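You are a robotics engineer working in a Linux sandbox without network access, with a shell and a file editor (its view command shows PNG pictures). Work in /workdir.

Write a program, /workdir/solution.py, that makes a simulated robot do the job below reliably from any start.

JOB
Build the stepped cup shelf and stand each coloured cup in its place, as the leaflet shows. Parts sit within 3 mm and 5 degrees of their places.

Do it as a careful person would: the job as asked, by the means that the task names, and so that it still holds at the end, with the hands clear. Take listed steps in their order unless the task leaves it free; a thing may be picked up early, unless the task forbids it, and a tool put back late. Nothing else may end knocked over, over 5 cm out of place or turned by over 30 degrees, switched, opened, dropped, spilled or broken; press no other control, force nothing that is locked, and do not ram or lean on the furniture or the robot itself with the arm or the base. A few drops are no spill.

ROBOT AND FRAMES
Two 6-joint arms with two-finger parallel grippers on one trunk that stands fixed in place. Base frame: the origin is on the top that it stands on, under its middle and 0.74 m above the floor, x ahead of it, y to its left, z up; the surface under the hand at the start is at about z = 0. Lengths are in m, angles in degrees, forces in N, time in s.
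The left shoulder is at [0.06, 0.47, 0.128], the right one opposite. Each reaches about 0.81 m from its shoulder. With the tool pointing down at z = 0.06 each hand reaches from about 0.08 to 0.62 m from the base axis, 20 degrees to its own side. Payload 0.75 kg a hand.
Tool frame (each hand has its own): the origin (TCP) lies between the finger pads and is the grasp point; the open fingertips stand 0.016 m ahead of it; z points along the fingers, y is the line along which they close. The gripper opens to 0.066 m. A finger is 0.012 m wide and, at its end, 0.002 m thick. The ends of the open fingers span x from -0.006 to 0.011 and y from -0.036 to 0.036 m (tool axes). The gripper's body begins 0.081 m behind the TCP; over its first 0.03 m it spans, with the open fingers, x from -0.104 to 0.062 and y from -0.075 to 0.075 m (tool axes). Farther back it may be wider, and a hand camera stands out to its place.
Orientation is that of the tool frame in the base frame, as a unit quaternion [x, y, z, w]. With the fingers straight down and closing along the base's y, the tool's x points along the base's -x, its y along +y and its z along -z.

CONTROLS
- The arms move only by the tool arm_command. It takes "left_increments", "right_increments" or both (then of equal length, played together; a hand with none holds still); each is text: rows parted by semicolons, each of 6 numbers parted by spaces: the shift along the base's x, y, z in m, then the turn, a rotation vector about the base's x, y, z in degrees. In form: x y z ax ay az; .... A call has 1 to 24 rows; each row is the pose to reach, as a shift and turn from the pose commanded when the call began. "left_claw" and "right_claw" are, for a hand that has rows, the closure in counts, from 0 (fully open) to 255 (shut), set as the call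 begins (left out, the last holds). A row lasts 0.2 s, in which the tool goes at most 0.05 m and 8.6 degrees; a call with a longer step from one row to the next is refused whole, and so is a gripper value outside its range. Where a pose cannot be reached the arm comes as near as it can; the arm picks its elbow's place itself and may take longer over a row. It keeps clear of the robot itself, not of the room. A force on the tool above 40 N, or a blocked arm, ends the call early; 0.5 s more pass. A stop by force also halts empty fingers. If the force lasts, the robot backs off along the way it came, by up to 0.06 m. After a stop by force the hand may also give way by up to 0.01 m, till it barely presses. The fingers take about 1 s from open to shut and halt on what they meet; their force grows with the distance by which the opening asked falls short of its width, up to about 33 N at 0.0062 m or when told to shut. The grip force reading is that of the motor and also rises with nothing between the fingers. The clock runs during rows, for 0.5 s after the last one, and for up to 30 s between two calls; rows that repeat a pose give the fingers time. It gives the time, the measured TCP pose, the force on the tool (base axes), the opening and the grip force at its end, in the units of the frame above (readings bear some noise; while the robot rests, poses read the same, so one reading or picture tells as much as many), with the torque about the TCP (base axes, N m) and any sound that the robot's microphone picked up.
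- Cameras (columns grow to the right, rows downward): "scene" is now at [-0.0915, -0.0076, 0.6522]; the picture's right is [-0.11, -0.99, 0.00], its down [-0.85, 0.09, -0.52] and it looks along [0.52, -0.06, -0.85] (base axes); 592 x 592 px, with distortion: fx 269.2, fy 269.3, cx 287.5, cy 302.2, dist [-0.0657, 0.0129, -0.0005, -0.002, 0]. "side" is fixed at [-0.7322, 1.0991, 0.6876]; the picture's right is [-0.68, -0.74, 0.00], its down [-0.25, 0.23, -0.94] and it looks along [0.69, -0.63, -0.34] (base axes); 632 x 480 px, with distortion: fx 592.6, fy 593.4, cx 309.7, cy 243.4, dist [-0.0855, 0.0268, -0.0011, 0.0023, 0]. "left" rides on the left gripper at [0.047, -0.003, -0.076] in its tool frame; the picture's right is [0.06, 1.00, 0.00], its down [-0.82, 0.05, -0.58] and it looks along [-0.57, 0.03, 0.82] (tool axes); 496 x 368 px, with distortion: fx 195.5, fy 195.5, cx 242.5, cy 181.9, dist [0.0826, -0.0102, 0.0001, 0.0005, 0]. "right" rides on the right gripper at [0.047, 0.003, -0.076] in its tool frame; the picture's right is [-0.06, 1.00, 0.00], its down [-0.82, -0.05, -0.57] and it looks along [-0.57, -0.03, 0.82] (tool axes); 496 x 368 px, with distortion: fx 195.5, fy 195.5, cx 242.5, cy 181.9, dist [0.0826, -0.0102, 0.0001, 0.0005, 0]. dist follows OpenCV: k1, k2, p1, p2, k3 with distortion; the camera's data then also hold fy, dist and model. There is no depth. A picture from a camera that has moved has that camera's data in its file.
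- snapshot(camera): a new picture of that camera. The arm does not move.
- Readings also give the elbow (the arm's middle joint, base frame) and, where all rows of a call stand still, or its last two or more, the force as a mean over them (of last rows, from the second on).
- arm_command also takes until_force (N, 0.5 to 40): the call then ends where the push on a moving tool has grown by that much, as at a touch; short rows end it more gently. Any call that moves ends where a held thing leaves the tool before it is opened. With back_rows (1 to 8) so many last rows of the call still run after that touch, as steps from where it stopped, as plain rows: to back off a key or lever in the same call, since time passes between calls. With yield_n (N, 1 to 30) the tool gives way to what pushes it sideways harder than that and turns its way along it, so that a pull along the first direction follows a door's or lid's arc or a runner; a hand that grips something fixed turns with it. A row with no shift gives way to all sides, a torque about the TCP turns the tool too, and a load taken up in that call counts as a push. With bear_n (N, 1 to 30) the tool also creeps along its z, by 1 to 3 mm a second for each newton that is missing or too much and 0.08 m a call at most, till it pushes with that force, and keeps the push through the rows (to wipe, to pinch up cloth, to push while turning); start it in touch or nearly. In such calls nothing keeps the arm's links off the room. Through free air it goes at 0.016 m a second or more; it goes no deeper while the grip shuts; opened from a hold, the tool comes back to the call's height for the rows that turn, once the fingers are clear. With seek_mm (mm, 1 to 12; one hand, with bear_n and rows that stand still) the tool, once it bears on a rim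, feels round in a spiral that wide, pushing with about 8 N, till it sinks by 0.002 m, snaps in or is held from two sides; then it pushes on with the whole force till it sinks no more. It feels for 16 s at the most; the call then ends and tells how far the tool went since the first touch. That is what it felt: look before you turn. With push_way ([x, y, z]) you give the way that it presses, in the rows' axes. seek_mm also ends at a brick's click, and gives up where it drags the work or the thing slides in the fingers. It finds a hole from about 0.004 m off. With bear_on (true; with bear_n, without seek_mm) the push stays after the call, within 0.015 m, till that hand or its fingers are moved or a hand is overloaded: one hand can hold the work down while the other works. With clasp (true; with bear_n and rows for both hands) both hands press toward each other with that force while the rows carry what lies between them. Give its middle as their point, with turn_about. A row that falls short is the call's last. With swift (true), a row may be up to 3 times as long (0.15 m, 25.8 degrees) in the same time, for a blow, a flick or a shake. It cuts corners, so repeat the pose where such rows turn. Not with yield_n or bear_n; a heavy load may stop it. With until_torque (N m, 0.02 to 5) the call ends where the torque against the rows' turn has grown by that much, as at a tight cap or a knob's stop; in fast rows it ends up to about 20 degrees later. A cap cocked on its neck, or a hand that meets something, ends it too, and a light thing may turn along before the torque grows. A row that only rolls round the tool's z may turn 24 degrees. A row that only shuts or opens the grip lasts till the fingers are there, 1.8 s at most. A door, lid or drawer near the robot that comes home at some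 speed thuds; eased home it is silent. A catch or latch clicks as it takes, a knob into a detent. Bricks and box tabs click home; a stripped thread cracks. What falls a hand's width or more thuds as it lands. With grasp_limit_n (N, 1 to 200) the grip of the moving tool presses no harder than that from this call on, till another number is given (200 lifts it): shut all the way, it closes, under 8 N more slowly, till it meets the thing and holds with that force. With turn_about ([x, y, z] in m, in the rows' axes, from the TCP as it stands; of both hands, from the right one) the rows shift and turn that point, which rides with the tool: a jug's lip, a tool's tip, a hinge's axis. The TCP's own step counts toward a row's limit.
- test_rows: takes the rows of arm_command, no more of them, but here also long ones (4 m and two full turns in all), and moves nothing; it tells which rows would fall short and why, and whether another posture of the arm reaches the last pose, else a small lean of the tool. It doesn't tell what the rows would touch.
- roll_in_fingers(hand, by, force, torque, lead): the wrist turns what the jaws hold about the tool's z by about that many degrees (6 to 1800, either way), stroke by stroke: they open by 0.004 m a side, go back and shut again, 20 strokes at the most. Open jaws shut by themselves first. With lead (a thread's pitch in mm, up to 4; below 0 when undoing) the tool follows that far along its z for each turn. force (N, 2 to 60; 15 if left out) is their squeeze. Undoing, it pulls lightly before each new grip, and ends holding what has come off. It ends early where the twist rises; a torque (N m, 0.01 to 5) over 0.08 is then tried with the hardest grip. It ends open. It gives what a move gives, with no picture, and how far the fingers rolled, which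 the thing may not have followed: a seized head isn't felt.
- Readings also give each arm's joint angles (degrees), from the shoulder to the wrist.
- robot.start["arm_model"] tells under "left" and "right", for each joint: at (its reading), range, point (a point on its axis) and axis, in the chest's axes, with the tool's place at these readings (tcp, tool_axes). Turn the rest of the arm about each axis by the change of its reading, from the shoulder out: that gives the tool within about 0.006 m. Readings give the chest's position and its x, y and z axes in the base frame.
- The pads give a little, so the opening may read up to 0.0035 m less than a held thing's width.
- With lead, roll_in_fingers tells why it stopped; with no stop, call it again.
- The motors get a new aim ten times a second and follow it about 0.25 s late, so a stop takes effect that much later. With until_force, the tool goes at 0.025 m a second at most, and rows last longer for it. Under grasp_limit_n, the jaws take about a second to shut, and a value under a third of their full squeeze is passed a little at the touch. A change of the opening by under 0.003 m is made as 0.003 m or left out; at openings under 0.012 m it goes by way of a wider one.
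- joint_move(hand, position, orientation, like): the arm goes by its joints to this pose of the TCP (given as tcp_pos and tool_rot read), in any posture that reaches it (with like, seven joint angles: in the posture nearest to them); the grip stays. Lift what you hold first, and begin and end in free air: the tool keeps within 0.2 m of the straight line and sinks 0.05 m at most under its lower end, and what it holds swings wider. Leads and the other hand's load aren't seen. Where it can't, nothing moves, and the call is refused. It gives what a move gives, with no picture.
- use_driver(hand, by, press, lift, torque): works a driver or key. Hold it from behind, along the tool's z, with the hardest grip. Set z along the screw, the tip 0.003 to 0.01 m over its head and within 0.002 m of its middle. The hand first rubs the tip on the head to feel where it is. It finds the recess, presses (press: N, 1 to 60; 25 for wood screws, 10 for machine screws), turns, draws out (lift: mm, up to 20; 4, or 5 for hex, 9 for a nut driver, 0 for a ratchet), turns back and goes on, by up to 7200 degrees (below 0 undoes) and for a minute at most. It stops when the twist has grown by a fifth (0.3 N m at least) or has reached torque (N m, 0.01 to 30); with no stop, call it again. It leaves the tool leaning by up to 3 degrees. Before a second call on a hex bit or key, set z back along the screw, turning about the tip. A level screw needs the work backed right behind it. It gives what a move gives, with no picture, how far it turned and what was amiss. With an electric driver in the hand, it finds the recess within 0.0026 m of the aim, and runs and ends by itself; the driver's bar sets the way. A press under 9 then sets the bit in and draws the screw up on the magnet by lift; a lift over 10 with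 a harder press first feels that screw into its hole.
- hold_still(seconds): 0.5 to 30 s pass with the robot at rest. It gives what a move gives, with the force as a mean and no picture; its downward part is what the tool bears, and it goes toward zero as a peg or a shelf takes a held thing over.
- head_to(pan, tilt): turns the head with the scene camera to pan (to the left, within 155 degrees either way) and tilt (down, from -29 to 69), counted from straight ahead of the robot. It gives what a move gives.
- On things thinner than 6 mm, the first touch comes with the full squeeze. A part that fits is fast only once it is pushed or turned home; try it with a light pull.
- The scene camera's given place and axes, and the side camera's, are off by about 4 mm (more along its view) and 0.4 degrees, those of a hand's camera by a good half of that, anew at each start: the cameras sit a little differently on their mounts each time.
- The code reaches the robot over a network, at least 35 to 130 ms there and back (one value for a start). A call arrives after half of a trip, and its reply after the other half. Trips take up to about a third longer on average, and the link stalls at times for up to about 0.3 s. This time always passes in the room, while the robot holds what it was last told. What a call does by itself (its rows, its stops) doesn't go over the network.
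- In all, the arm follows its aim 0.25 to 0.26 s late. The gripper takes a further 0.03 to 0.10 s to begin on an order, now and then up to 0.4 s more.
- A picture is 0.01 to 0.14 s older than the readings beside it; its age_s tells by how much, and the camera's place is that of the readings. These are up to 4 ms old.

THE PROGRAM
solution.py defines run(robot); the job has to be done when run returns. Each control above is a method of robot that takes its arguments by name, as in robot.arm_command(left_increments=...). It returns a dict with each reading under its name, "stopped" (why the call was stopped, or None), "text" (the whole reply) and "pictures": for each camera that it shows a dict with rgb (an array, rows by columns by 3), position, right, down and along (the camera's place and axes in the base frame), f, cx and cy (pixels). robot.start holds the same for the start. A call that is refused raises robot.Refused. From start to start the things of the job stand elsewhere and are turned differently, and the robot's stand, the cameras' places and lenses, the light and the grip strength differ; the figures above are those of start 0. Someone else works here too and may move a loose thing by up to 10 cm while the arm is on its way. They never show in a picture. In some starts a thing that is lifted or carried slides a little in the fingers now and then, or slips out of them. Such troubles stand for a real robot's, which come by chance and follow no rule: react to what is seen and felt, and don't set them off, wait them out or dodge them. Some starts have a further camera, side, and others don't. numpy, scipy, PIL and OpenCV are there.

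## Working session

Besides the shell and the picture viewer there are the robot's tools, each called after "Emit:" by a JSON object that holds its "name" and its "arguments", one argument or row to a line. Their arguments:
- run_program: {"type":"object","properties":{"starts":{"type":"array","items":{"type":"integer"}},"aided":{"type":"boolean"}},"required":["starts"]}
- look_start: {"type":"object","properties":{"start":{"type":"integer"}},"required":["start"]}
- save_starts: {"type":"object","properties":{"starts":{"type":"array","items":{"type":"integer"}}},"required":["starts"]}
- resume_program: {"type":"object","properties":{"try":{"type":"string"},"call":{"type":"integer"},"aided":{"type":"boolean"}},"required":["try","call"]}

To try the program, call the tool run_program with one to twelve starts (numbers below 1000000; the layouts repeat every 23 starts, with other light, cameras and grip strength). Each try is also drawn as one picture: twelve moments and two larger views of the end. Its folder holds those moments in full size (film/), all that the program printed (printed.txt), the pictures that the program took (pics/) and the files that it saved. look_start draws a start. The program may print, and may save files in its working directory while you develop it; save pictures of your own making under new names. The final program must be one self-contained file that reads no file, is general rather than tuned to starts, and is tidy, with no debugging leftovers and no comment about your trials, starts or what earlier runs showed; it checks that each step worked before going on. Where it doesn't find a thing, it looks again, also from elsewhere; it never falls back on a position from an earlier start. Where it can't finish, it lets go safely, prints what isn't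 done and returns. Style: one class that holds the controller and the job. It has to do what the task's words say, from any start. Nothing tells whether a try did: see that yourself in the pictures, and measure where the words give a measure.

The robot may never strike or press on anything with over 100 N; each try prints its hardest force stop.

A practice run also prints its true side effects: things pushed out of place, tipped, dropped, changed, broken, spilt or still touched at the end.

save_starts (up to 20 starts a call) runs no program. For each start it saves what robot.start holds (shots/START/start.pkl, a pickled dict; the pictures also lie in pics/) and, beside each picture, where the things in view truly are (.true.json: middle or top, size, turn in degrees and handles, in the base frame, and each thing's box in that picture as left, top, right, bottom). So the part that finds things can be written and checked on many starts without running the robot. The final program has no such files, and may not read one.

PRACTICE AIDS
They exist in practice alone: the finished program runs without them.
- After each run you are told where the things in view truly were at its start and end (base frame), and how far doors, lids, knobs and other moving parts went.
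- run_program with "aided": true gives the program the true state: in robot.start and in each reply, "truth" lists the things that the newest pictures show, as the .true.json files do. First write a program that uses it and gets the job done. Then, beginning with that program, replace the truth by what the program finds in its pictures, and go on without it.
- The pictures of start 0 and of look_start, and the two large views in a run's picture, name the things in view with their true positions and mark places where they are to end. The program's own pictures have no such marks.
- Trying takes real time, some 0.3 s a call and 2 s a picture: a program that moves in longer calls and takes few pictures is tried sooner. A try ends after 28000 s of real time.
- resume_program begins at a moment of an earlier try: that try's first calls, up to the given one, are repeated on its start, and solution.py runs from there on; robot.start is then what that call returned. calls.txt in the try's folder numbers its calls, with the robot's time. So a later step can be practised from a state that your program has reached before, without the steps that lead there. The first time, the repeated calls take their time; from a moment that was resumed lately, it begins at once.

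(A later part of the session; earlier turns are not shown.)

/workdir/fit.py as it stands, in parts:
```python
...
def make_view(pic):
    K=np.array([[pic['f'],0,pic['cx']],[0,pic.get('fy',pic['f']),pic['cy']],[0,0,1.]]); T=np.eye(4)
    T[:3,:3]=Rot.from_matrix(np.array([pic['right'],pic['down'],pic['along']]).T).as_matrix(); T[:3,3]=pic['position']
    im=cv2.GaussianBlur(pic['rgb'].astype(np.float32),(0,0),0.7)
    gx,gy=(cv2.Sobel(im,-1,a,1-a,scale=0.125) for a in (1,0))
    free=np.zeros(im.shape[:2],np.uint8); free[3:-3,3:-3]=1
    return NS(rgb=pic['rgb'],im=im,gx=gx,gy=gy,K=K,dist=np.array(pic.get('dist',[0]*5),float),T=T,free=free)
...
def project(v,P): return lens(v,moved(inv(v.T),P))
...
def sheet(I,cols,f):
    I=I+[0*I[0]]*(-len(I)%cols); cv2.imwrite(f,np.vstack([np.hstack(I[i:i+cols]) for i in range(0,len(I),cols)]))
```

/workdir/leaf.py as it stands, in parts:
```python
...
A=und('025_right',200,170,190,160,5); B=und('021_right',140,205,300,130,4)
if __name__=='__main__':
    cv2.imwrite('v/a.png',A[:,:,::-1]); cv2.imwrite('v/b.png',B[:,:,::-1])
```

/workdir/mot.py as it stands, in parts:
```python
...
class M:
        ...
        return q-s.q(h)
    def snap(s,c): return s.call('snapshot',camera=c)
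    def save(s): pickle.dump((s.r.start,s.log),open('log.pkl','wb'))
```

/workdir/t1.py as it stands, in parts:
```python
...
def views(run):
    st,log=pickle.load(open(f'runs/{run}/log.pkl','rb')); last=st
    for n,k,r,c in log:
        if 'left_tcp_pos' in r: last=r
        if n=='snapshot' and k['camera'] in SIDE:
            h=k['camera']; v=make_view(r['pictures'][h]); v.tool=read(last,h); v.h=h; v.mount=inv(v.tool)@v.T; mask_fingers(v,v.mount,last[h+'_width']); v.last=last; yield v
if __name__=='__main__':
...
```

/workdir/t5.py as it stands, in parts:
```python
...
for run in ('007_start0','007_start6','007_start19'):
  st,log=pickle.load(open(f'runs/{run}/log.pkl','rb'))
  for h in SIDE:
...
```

Emit:
{"name": "run_program", "arguments": {
  "starts": [12,13,14,15,16,17,18,19,20,21,22],
  "aided": true
}}

```text
start 12: the program ran to its end; ended at 13 s after 12 calls; force stops 0; side effects: none; picture: runs/012_start12/film.png
truly, at the start (base frame, m): shelf plinth middle [0.187, -0.196, 0.012], turned 87.0 degrees; shelf upright middle [0.432, 0.226, 0.044], turned -88.0 degrees; shelf upright middle [0.434, 0.176, 0.044], turned -88.0 degrees; shelf upright middle [0.436, 0.126, 0.044], turned -88.0 degrees; glazed cup middle [0.382, -0.184, 0.015], turned 115.0 degrees; glazed cup middle [0.311, 0.348, 0.015], turned -97.0 degrees; long shelf board middle [0.335, -0.431, 0.018], turned -3.0 degrees; shelf upright middle [0.438, 0.076, 0.044], turned -88.0 degrees; shelf upright middle [0.52, 0.229, 0.044], turned -88.0 degrees; shelf upright middle [0.522, 0.179, 0.044], turned -88.0 degrees; glazed cup middle [0.159, 0.151, 0.015], turned -4.0 degrees; glazed cup middle [0.344, 0.002, 0.015], turned 158.0 degrees; medium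 shelf board middle [0.217, -0.615, 0.006], turned -4.0 degrees; shelf upright middle [0.524, 0.129, 0.044], turned -88.0 degrees; shelf upright middle [0.525, 0.079, 0.044], turned -88.0 degrees; glazed cup middle [0.264, 0.194, 0.015], turned 21.0 degrees
truly, at the end (base frame, m): shelf plinth middle [0.187, -0.196, 0.012], turned 87.0 degrees; shelf upright middle [0.432, 0.226, 0.044], turned -88.0 degrees; shelf upright middle [0.434, 0.176, 0.044], turned -88.0 degrees; shelf upright middle [0.436, 0.126, 0.044], turned -88.0 degrees; glazed cup middle [0.382, -0.184, 0.015], turned 115.0 degrees; glazed cup middle [0.311, 0.348, 0.015], turned -97.0 degrees; long shelf board middle [0.335, -0.431, 0.018], turned -3.0 degrees; shelf upright middle [0.438, 0.076, 0.044], turned -88.0 degrees; shelf upright middle [0.52, 0.229, 0.044], turned -88.0 degrees; shelf upright middle [0.522, 0.179, 0.044], turned -88.0 degrees; glazed cup middle [0.159, 0.151, 0.015], turned -4.0 degrees; glazed cup middle [0.344, 0.002, 0.015], turned 158.0 degrees; medium shelf board middle [0.217, -0.615, 0.006], turned -4.0 degrees; shelf upright middle [0.524, 0.129, 0.044], turned -88.0 degrees; shelf upright middle [0.525, 0.079, 0.044], turned -88.0 degrees; glazed cup middle [0.264, 0.194, 0.015], turned 21.0 degrees

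start 13: the program ran to its end; ended at 18 s after 12 calls; force stops 0; side effects: none; picture: runs/012_start13/film.png
truly, at the start (base frame, m): shelf plinth middle [0.236, -0.097, 0.012], turned -2.0 degrees; shelf upright middle [0.336, 0.411, 0.044], turned -111.0 degrees; shelf upright middle [0.318, 0.364, 0.044], turned -111.0 degrees; shelf upright middle [0.3, 0.317, 0.044], turned -111.0 degrees; glazed cup middle [0.512, 0.298, 0.015], turned -130.0 degrees; glazed cup middle [0.038, 0.086, 0.015], turned 178.0 degrees; long shelf board middle [0.338, -0.31, 0.018], turned 1.0 degrees; shelf upright middle [0.282, 0.271, 0.044], turned -111.0 degrees; shelf upright middle [0.418, 0.379, 0.044], turned -111.0 degrees; shelf upright middle [0.4, 0.332, 0.044], turned -111.0 degrees; glazed cup middle [0.301, 0.141, 0.015], turned 8.0 degrees; glazed cup middle [0.193, 0.039, 0.015], turned 174.0 degrees; medium shelf board middle [0.452, -0.488, 0.006], turned -102.0 degrees; shelf upright middle [0.382, 0.286, 0.044], turned -111.0 degrees; shelf upright middle [0.364, 0.239, 0.044], turned -111.0 degrees; glazed cup middle [0.043, 0.252, 0.015], turned 179.0 degrees
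truly, at the end (base frame, m): shelf plinth middle [0.236, -0.097, 0.012], turned -2.0 degrees; shelf upright middle [0.336, 0.411, 0.044], turned -111.0 degrees; shelf upright middle [0.318, 0.364, 0.044], turned -111.0 degrees; shelf upright middle [0.3, 0.317, 0.044], turned -111.0 degrees; glazed cup middle [0.512, 0.298, 0.015], turned -130.0 degrees; glazed cup middle [0.038, 0.086, 0.015], turned 178.0 degrees; long shelf board middle [0.338, -0.31, 0.018], turned 1.0 degrees; shelf upright middle [0.282, 0.271, 0.044], turned -111.0 degrees; shelf upright middle [0.418, 0.379, 0.044], turned -111.0 degrees; shelf upright middle [0.4, 0.332, 0.044], turned -111.0 degrees; glazed cup middle [0.301, 0.141, 0.015], turned 8.0 degrees; glazed cup middle [0.193, 0.039, 0.015], turned 174.0 degrees; medium shelf board middle [0.452, -0.488, 0.006], turned -102.0 degrees; shelf upright middle [0.382, 0.286, 0.044], turned -111.0 degrees; shelf upright middle [0.364, 0.239, 0.044], turned -111.0 degrees; glazed cup middle [0.043, 0.252, 0.015], turned 179.0 degrees

start 14: the program ran to its end; ended at 16 s after 12 calls; force stops 0; side effects: none; picture: runs/012_start14/film.png
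truly, at the start (base frame, m): shelf plinth middle [0.344, 0.023, 0.012], turned -91.0 degrees; shelf upright middle [0.36, 0.374, 0.044], turned -90.0 degrees; shelf upright middle [0.36, 0.324, 0.044], turned -90.0 degrees; shelf upright middle [0.36, 0.274, 0.044], turned -90.0 degrees; glazed cup middle [0.094, 0.293, 0.015], turned -80.0 degrees; glazed cup middle [0.256, 0.221, 0.015], turned -6.0 degrees; long shelf board middle [0.306, -0.223, 0.018], turned -11.0 degrees; shelf upright middle [0.36, 0.224, 0.044], turned -90.0 degrees; shelf upright middle [0.448, 0.373, 0.044], turned -90.0 degrees; shelf upright middle [0.448, 0.323, 0.044], turned -90.0 degrees; glazed cup middle [0.242, 0.464, 0.015], turned 1.0 degrees; glazed cup middle [0.455, 0.074, 0.015], turned -15.0 degrees; medium shelf board middle [0.381, -0.482, 0.006], turned -83.0 degrees; shelf upright middle [0.448, 0.273, 0.044], turned -90.0 degrees; shelf upright middle [0.448, 0.223, 0.044], turned -90.0 degrees; glazed cup middle [0.073, 0.207, 0.015], turned 99.0 degrees
truly, at the end (base frame, m): shelf plinth middle [0.344, 0.023, 0.012], turned -91.0 degrees; shelf upright middle [0.36, 0.374, 0.044], turned -90.0 degrees; shelf upright middle [0.36, 0.324, 0.044], turned -90.0 degrees; shelf upright middle [0.36, 0.274, 0.044], turned -90.0 degrees; glazed cup middle [0.094, 0.293, 0.015], turned -80.0 degrees; glazed cup middle [0.256, 0.221, 0.015], turned -6.0 degrees; long shelf board middle [0.306, -0.223, 0.018], turned -11.0 degrees; shelf upright middle [0.36, 0.224, 0.044], turned -90.0 degrees; shelf upright middle [0.448, 0.373, 0.044], turned -90.0 degrees; shelf upright middle [0.448, 0.323, 0.044], turned -90.0 degrees; glazed cup middle [0.242, 0.464, 0.015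], turned 1.0 degrees; glazed cup middle [0.455, 0.074, 0.015], turned -15.0 degrees; medium shelf board middle [0.381, -0.482, 0.006], turned -83.0 degrees; shelf upright middle [0.448, 0.273, 0.044], turned -90.0 degrees; shelf upright middle [0.448, 0.223, 0.044], turned -90.0 degrees; glazed cup middle [0.073, 0.207, 0.015], turned 99.0 degrees

start 15: the program ran to its end; ended at 18 s after 12 calls; force stops 0; side effects: none; picture: runs/012_start15/film.png
truly, at the start (base frame, m): shelf plinth middle [0.302, 0.041, 0.012], turned 94.0 degrees; shelf upright middle [0.363, 0.438, 0.044], turned -82.0 degrees; shelf upright middle [0.37, 0.389, 0.044], turned -82.0 degrees; shelf upright middle [0.377, 0.339, 0.044], turned -82.0 degrees; glazed cup middle [0.187, 0.292, 0.015], turned -126.0 degrees; glazed cup middle [0.103, 0.303, 0.015], turned 111.0 degrees; long shelf board middle [0.447, -0.272, 0.015], turned -178.0 degrees; shelf upright middle [0.384, 0.29, 0.044], turned -82.0 degrees; shelf upright middle [0.451, 0.45, 0.044], turned -82.0 degrees; shelf upright middle [0.457, 0.401, 0.044], turned -82.0 degrees; glazed cup middle [0.186, -0.041, 0.015], turned -11.0 degrees; glazed cup middle [0.162, 0.031, 0.015], turned -17.0 degrees; medium shelf board middle [0.349, -0.349, 0.018], turned -3.0 degrees; shelf upright middle [0.464, 0.351, 0.044], turned -82.0 degrees; shelf upright middle [0.471, 0.302, 0.044], turned -82.0 degrees; glazed cup middle [0.118, 0.123, 0.015], turned 69.0 degrees
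truly, at the end (base frame, m): shelf plinth middle [0.302, 0.041, 0.012], turned 94.0 degrees; shelf upright middle [0.363, 0.438, 0.044], turned -82.0 degrees; shelf upright middle [0.37, 0.389, 0.044], turned -82.0 degrees; shelf upright middle [0.377, 0.339, 0.044], turned -82.0 degrees; glazed cup middle [0.187, 0.292, 0.015], turned -126.0 degrees; glazed cup middle [0.103, 0.303, 0.015], turned 111.0 degrees; long shelf board middle [0.447, -0.272, 0.015], turned -178.0 degrees; shelf upright middle [0.384, 0.29, 0.044], turned -82.0 degrees; shelf upright middle [0.451, 0.45, 0.044], turned -82.0 degrees; shelf upright middle [0.457, 0.401, 0.044], turned -82.0 degrees; glazed cup middle [0.186, -0.041, 0.015], turned -11.0 degrees; glazed cup middle [0.162, 0.031, 0.015], turned -17.0 degrees; medium shelf board middle [0.349, -0.349, 0.018], turned -3.0 degrees; shelf upright middle [0.464, 0.351, 0.044], turned -82.0 degrees; shelf upright middle [0.471, 0.302, 0.044], turned -82.0 degrees; glazed cup middle [0.118, 0.123, 0.015], turned 69.0 degrees

start 16: the program ran to its end; ended at 17 s after 12 calls; force stops 0; side effects: none; picture: runs/012_start16/film.png
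truly, at the start (base frame, m): shelf plinth middle [0.22, 0.026, 0.012], turned 103.0 degrees; shelf upright middle [0.419, 0.355, 0.044], turned -84.0 degrees; shelf upright middle [0.425, 0.306, 0.044], turned -84.0 degrees; shelf upright middle [0.43, 0.256, 0.044], turned -84.0 degrees; glazed cup middle [0.45, -0.026, 0.015], turned 44.0 degrees; glazed cup middle [0.305, 0.273, 0.015], turned 155.0 degrees; long shelf board middle [0.257, -0.309, 0.018], turned -5.0 degrees; shelf upright middle [0.436, 0.206, 0.044], turned -84.0 degrees; shelf upright middle [0.507, 0.365, 0.044], turned -84.0 degrees; shelf upright middle [0.512, 0.316, 0.044], turned -84.0 degrees; glazed cup middle [0.204, 0.388, 0.015], turned -66.0 degrees; glazed cup middle [0.35, 0.101, 0.015], turned -13.0 degrees; medium shelf board middle [0.395, -0.544, 0.006], turned 155.0 degrees; shelf upright middle [0.518, 0.266, 0.044], turned -84.0 degrees; shelf upright middle [0.523, 0.216, 0.044], turned -84.0 degrees; glazed cup middle [0.199, 0.271, 0.015], turned -80.0 degrees
truly, at the end (base frame, m): shelf plinth middle [0.22, 0.026, 0.012], turned 103.0 degrees; shelf upright middle [0.419, 0.355, 0.044], turned -84.0 degrees; shelf upright middle [0.425, 0.306, 0.044], turned -84.0 degrees; shelf upright middle [0.43, 0.256, 0.044], turned -84.0 degrees; glazed cup middle [0.45, -0.026, 0.015], turned 44.0 degrees; glazed cup middle [0.305, 0.273, 0.015], turned 155.0 degrees; long shelf board middle [0.257, -0.309, 0.018], turned -5.0 degrees; shelf upright middle [0.436, 0.206, 0.044], turned -84.0 degrees; shelf upright middle [0.507, 0.365, 0.044], turned -84.0 degrees; shelf upright middle [0.512, 0.316, 0.044], turned -84.0 degrees; glazed cup middle [0.204, 0.388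, 0.015], turned -66.0 degrees; glazed cup middle [0.35, 0.101, 0.015], turned -13.0 degrees; medium shelf board middle [0.395, -0.544, 0.006], turned 155.0 degrees; shelf upright middle [0.518, 0.266, 0.044], turned -84.0 degrees; shelf upright middle [0.523, 0.216, 0.044], turned -84.0 degrees; glazed cup middle [0.199, 0.271, 0.015], turned -80.0 degrees

start 17: the program ran to its end; ended at 17 s after 12 calls; force stops 0; side effects: none; picture: runs/012_start17/film.png
truly, at the start (base frame, m): shelf plinth middle [0.292, 0.042, 0.012], turned -86.0 degrees; shelf upright middle [0.411, 0.436, 0.044], turned -94.0 degrees; shelf upright middle [0.408, 0.386, 0.044], turned -94.0 degrees; shelf upright middle [0.405, 0.336, 0.044], turned -94.0 degrees; glazed cup middle [0.158, 0.131, 0.015], turned -165.0 degrees; glazed cup middle [0.371, 0.529, 0.015], turned -140.0 degrees; long shelf board middle [0.366, -0.266, 0.018], turned 12.0 degrees; shelf upright middle [0.402, 0.286, 0.044], turned -94.0 degrees; shelf upright middle [0.499, 0.43, 0.044], turned -94.0 degrees; shelf upright middle [0.496, 0.381, 0.044], turned -94.0 degrees; glazed cup middle [0.197, 0.359, 0.015], turned -169.0 degrees; glazed cup middle [0.304, 0.334, 0.015], turned 31.0 degrees; medium shelf board middle [0.349, -0.412, 0.016], turned -139.0 degrees; shelf upright middle [0.493, 0.331, 0.044], turned -94.0 degrees; shelf upright middle [0.489, 0.281, 0.044], turned -94.0 degrees; glazed cup middle [0.222, 0.283, 0.015], turned 31.0 degrees
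truly, at the end (base frame, m): shelf plinth middle [0.292, 0.042, 0.012], turned -86.0 degrees; shelf upright middle [0.411, 0.436, 0.044], turned -94.0 degrees; shelf upright middle [0.408, 0.386, 0.044], turned -94.0 degrees; shelf upright middle [0.405, 0.336, 0.044], turned -94.0 degrees; glazed cup middle [0.158, 0.131, 0.015], turned -165.0 degrees; glazed cup middle [0.371, 0.529, 0.015], turned -140.0 degrees; long shelf board middle [0.366, -0.266, 0.018], turned 12.0 degrees; shelf upright middle [0.402, 0.286, 0.044], turned -94.0 degrees; shelf upright middle [0.499, 0.43, 0.044], turned -94.0 degrees; shelf upright middle [0.496, 0.381, 0.044], turned -94.0 degrees; glazed cup middle [0.197, 0.359, 0.015], turned -169.0 degrees; glazed cup middle [0.304, 0.334, 0.015], turned 31.0 degrees; medium shelf board middle [0.349, -0.412, 0.016], turned -139.0 degrees; shelf upright middle [0.493, 0.331, 0.044], turned -94.0 degrees; shelf upright middle [0.489, 0.281, 0.044], turned -94.0 degrees; glazed cup middle [0.222, 0.283, 0.015], turned 31.0 degrees

start 18: the program ran to its end; ended at 17 s after 12 calls; force stops 0; side effects: none; picture: runs/012_start18/film.png
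truly, at the start (base frame, m): shelf plinth middle [0.245, -0.153, 0.012], turned 3.0 degrees; shelf upright middle [0.401, 0.324, 0.044], turned -89.0 degrees; shelf upright middle [0.402, 0.274, 0.044], turned -89.0 degrees; shelf upright middle [0.403, 0.224, 0.044], turned -89.0 degrees; glazed cup middle [0.27, 0.442, 0.015], turned 124.0 degrees; glazed cup middle [0.188, 0.09, 0.015], turned 133.0 degrees; long shelf board middle [0.365, -0.408, 0.018], turned 2.0 degrees; shelf upright middle [0.404, 0.174, 0.044], turned -89.0 degrees; shelf upright middle [0.489, 0.326, 0.044], turned -89.0 degrees; shelf upright middle [0.49, 0.276, 0.044], turned -89.0 degrees; glazed cup middle [0.281, 0.069, 0.015], turned -30.0 degrees; glazed cup middle [0.345, -0.036, 0.015], turned -116.0 degrees; medium shelf board middle [0.314, -0.518, 0.017], turned -6.0 degrees; shelf upright middle [0.491, 0.226, 0.044], turned -89.0 degrees; shelf upright middle [0.491, 0.176, 0.044], turned -89.0 degrees; glazed cup middle [0.446, 0.448, 0.015], turned -45.0 degrees
truly, at the end (base frame, m): shelf plinth middle [0.245, -0.153, 0.012], turned 3.0 degrees; shelf upright middle [0.401, 0.324, 0.044], turned -89.0 degrees; shelf upright middle [0.402, 0.274, 0.044], turned -89.0 degrees; shelf upright middle [0.403, 0.224, 0.044], turned -89.0 degrees; glazed cup middle [0.27, 0.442, 0.015], turned 124.0 degrees; glazed cup middle [0.188, 0.09, 0.015], turned 133.0 degrees; long shelf board middle [0.365, -0.408, 0.018], turned 2.0 degrees; shelf upright middle [0.404, 0.174, 0.044], turned -89.0 degrees; shelf upright middle [0.489, 0.326, 0.044], turned -89.0 degrees; shelf upright middle [0.49, 0.276, 0.044], turned -89.0 degrees; glazed cup middle [0.281, 0.069, 0.015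], turned -30.0 degrees; glazed cup middle [0.345, -0.036, 0.015], turned -116.0 degrees; medium shelf board middle [0.314, -0.518, 0.017], turned -6.0 degrees; shelf upright middle [0.491, 0.226, 0.044], turned -89.0 degrees; shelf upright middle [0.491, 0.176, 0.044], turned -89.0 degrees; glazed cup middle [0.446, 0.448, 0.015], turned -45.0 degrees

start 19: the program ran to its end; ended at 17 s after 12 calls; force stops 0; side effects: none; picture: runs/012_start19/film.png
truly, at the start (base frame, m): shelf plinth middle [0.33, -0.02, 0.012], turned 180.0 degrees; shelf upright middle [0.366, 0.435, 0.044], turned -91.0 degrees; shelf upright middle [0.365, 0.385, 0.044], turned -91.0 degrees; shelf upright middle [0.364, 0.335, 0.044], turned -91.0 degrees; glazed cup middle [0.624, 0.342, 0.015], turned -134.0 degrees; glazed cup middle [0.329, 0.544, 0.015], turned 66.0 degrees; long shelf board middle [0.251, -0.25, 0.018], turned 5.0 degrees; shelf upright middle [0.363, 0.285, 0.044], turned -91.0 degrees; shelf upright middle [0.454, 0.433, 0.044], turned -91.0 degrees; shelf upright middle [0.453, 0.383, 0.044], turned -91.0 degrees; glazed cup middle [0.421, 0.106, 0.015], turned 48.0 degrees; glazed cup middle [0.253, 0.093, 0.015], turned -39.0 degrees; medium shelf board middle [0.51, -0.409, 0.006], turned 180.0 degrees; shelf upright middle [0.452, 0.333, 0.044], turned -91.0 degrees; shelf upright middle [0.451, 0.283, 0.044], turned -91.0 degrees; glazed cup middle [0.216, 0.353, 0.015], turned 180.0 degrees
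truly, at the end (base frame, m): shelf plinth middle [0.33, -0.02, 0.012], turned 180.0 degrees; shelf upright middle [0.366, 0.435, 0.044], turned -91.0 degrees; shelf upright middle [0.365, 0.385, 0.044], turned -91.0 degrees; shelf upright middle [0.364, 0.335, 0.044], turned -91.0 degrees; glazed cup middle [0.624, 0.342, 0.015], turned -134.0 degrees; glazed cup middle [0.329, 0.544, 0.015], turned 66.0 degrees; long shelf board middle [0.251, -0.25, 0.018], turned 5.0 degrees; shelf upright middle [0.363, 0.285, 0.044], turned -91.0 degrees; shelf upright middle [0.454, 0.433, 0.044], turned -91.0 degrees; shelf upright middle [0.453, 0.383, 0.044], turned -91.0 degrees; glazed cup middle [0.421, 0.106, 0.015], turned 48.0 degrees; glazed cup middle [0.253, 0.093, 0.015], turned -39.0 degrees; medium shelf board middle [0.51, -0.409, 0.006], turned 180.0 degrees; shelf upright middle [0.452, 0.333, 0.044], turned -91.0 degrees; shelf upright middle [0.451, 0.283, 0.044], turned -91.0 degrees; glazed cup middle [0.216, 0.353, 0.015], turned 180.0 degrees

start 20: the program ran to its end; ended at 16 s after 12 calls; force stops 0; side effects: none; picture: runs/012_start20/film.png
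truly, at the start (base frame, m): shelf plinth middle [0.352, -0.029, 0.012], turned -90.0 degrees; shelf upright middle [0.396, 0.325, 0.044], turned -90.0 degrees; shelf upright middle [0.396, 0.275, 0.044], turned -90.0 degrees; shelf upright middle [0.396, 0.225, 0.044], turned -90.0 degrees; glazed cup middle [0.254, 0.026, 0.015], turned 89.0 degrees; glazed cup middle [0.293, 0.414, 0.015], turned 130.0 degrees; long shelf board middle [0.19, -0.179, 0.006], turned 85.0 degrees; shelf upright middle [0.396, 0.175, 0.044], turned -90.0 degrees; shelf upright middle [0.484, 0.325, 0.044], turned -90.0 degrees; shelf upright middle [0.484, 0.275, 0.044], turned -90.0 degrees; glazed cup middle [0.188, 0.02, 0.015], turned 1.0 degrees; glazed cup middle [0.444, 0.066, 0.015], turned -81.0 degrees; medium shelf board middle [0.482, -0.492, 0.006], turned -135.0 degrees; shelf upright middle [0.484, 0.225, 0.044], turned -90.0 degrees; shelf upright middle [0.484, 0.175, 0.044], turned -90.0 degrees; glazed cup middle [0.133, 0.308, 0.015], turned -7.0 degrees
truly, at the end (base frame, m): shelf plinth middle [0.352, -0.029, 0.012], turned -90.0 degrees; shelf upright middle [0.396, 0.325, 0.044], turned -90.0 degrees; shelf upright middle [0.396, 0.275, 0.044], turned -90.0 degrees; shelf upright middle [0.396, 0.225, 0.044], turned -90.0 degrees; glazed cup middle [0.254, 0.026, 0.015], turned 89.0 degrees; glazed cup middle [0.293, 0.414, 0.015], turned 130.0 degrees; long shelf board middle [0.19, -0.179, 0.006], turned 85.0 degrees; shelf upright middle [0.396, 0.175, 0.044], turned -90.0 degrees; shelf upright middle [0.484, 0.325, 0.044], turned -90.0 degrees; shelf upright middle [0.484, 0.275, 0.044], turned -90.0 degrees; glazed cup middle [0.188, 0.02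, 0.015], turned 1.0 degrees; glazed cup middle [0.444, 0.066, 0.015], turned -81.0 degrees; medium shelf board middle [0.482, -0.492, 0.006], turned -135.0 degrees; shelf upright middle [0.484, 0.225, 0.044], turned -90.0 degrees; shelf upright middle [0.484, 0.175, 0.044], turned -90.0 degrees; glazed cup middle [0.133, 0.308, 0.015], turned -7.0 degrees

start 21: the program ran to its end; ended at 17 s after 12 calls; force stops 0; side effects: none; picture: runs/012_start21/film.png
truly, at the start (base frame, m): shelf plinth middle [0.348, 0.069, 0.012], turned -90.0 degrees; shelf upright middle [0.42, 0.445, 0.044], turned -92.0 degrees; shelf upright middle [0.419, 0.395, 0.044], turned -92.0 degrees; shelf upright middle [0.417, 0.345, 0.044], turned -92.0 degrees; glazed cup middle [0.282, 0.386, 0.015], turned 133.0 degrees; glazed cup middle [0.204, 0.31, 0.015], turned -62.0 degrees; long shelf board middle [0.408, -0.254, 0.018], turned -4.0 degrees; shelf upright middle [0.416, 0.295, 0.044], turned -92.0 degrees; shelf upright middle [0.508, 0.442, 0.044], turned -92.0 degrees; shelf upright middle [0.506, 0.392, 0.044], turned -92.0 degrees; glazed cup middle [0.211, 0.553, 0.015], turned 115.0 degrees; glazed cup middle [0.458, -0.058, 0.015], turned 100.0 degrees; medium shelf board middle [0.52, -0.441, 0.006], turned -11.0 degrees; shelf upright middle [0.505, 0.342, 0.044], turned -92.0 degrees; shelf upright middle [0.504, 0.292, 0.044], turned -92.0 degrees; glazed cup middle [0.273, 0.296, 0.015], turned 92.0 degrees
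truly, at the end (base frame, m): shelf plinth middle [0.348, 0.069, 0.012], turned -90.0 degrees; shelf upright middle [0.42, 0.445, 0.044], turned -92.0 degrees; shelf upright middle [0.419, 0.395, 0.044], turned -92.0 degrees; shelf upright middle [0.417, 0.345, 0.044], turned -92.0 degrees; glazed cup middle [0.282, 0.386, 0.015], turned 133.0 degrees; glazed cup middle [0.204, 0.31, 0.015], turned -62.0 degrees; long shelf board middle [0.408, -0.254, 0.018], turned -4.0 degrees; shelf upright middle [0.416, 0.295, 0.044], turned -92.0 degrees; shelf upright middle [0.508, 0.442, 0.044], turned -92.0 degrees; shelf upright middle [0.506, 0.392, 0.044], turned -92.0 degrees; glazed cup middle [0.211, 0.553, 0.015], turned 115.0 degrees; glazed cup middle [0.458, -0.058, 0.015], turned 100.0 degrees; medium shelf board middle [0.52, -0.441, 0.006], turned -11.0 degrees; shelf upright middle [0.505, 0.342, 0.044], turned -92.0 degrees; shelf upright middle [0.504, 0.292, 0.044], turned -92.0 degrees; glazed cup middle [0.273, 0.296, 0.015], turned 92.0 degrees

start 22: the program ran to its end; ended at 18 s after 12 calls; force stops 0; side effects: none; picture: runs/012_start22/film.png
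truly, at the start (base frame, m): shelf plinth middle [0.351, -0.121, 0.012], turned -91.0 degrees; shelf upright middle [0.396, 0.225, 0.044], turned -90.0 degrees; shelf upright middle [0.396, 0.175, 0.044], turned -90.0 degrees; shelf upright middle [0.396, 0.125, 0.044], turned -90.0 degrees; glazed cup middle [0.197, 0.326, 0.015], turned 48.0 degrees; glazed cup middle [0.41, 0.335, 0.015], turned -46.0 degrees; long shelf board middle [0.223, -0.24, 0.006], turned 97.0 degrees; shelf upright middle [0.396, 0.075, 0.044], turned -90.0 degrees; shelf upright middle [0.484, 0.225, 0.044], turned -90.0 degrees; shelf upright middle [0.484, 0.175, 0.044], turned -90.0 degrees; glazed cup middle [0.168, -0.045, 0.015], turned 25.0 degrees; glazed cup middle [0.224, 0.073, 0.015], turned 17.0 degrees; medium shelf board middle [0.459, -0.586, 0.006], turned 89.0 degrees; shelf upright middle [0.484, 0.125, 0.044], turned -90.0 degrees; shelf upright middle [0.484, 0.075, 0.044], turned -90.0 degrees; glazed cup middle [0.275, 0.17, 0.015], turned -101.0 degrees
truly, at the end (base frame, m): shelf plinth middle [0.351, -0.121, 0.012], turned -91.0 degrees; shelf upright middle [0.396, 0.225, 0.044], turned -90.0 degrees; shelf upright middle [0.396, 0.175, 0.044], turned -90.0 degrees; shelf upright middle [0.396, 0.125, 0.044], turned -90.0 degrees; glazed cup middle [0.197, 0.326, 0.015], turned 48.0 degrees; glazed cup middle [0.41, 0.335, 0.015], turned -46.0 degrees; long shelf board middle [0.223, -0.24, 0.006], turned 97.0 degrees; shelf upright middle [0.396, 0.075, 0.044], turned -90.0 degrees; shelf upright middle [0.484, 0.225, 0.044], turned -90.0 degrees; shelf upright middle [0.484, 0.175, 0.044], turned -90.0 degrees; glazed cup middle [0.168, -0.045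, 0.015], turned 25.0 degrees; glazed cup middle [0.224, 0.073, 0.015], turned 17.0 degrees; medium shelf board middle [0.459, -0.586, 0.006], turned 89.0 degrees; shelf upright middle [0.484, 0.125, 0.044], turned -90.0 degrees; shelf upright middle [0.484, 0.075, 0.044], turned -90.0 degrees; glazed cup middle [0.275, 0.17, 0.015], turned -101.0 degrees
```

```bash
cd /workdir; ls runs/011_start0 runs/011_start0/pics; cat > t6.py <<'EOF'
from fit import *
import pickle,glob
def survey(s):
    run=glob.glob(f'runs/01[12]_start{s}')[0]; st,log=pickle.load(open(run+'/log.pkl','rb'))
    return st,[r for n,k,r,c in log if n=='snapshot']
def top(v,z=0.012,res=0.002):
    X,Y=np.meshgrid(np.arange(0.75,-0.1,-res),np.arange(0.65,-0.8,-res),indexing='ij')
    uv=project(v,np.c_[X.ravel(),Y.ravel(),np.full(X.size,z)]).reshape(*X.shape,2)
    return cv2.remap(v.rgb,uv[...,0].astype(np.float32),uv[...,1].astype(np.float32),cv2.INTER_CUBIC)
if __name__=='__main__':
  I=[]
  for s in range(23):
    v=make_view(survey(s)[1][0]['pictures']['scene']); im=top(v)[:,:,::-1].copy(); cv2.putText(im,str(s),(5,20),0,0.7,(0,255,255),2); I.append(im)
  sheet(I[:8],2,'v/a.png'); sheet(I[8:16],2,'v/b.png'); sheet(I[16:],2,'v/c.png')
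EOF
python t6.py
```

```text
runs/011_start0:
calls.txt
film
film.png
log.pkl
pics
printed.txt
solution.py

runs/011_start0/pics:
000_left.json
000_left.png
000_right.json
000_right.png
000_scene.json
000_scene.png
000_side.json
000_side.png
007_scene.json
007_scene.png
009_left.json
009_left.png
011_left.json
011_left.png
014_right.json
014_right.png
```

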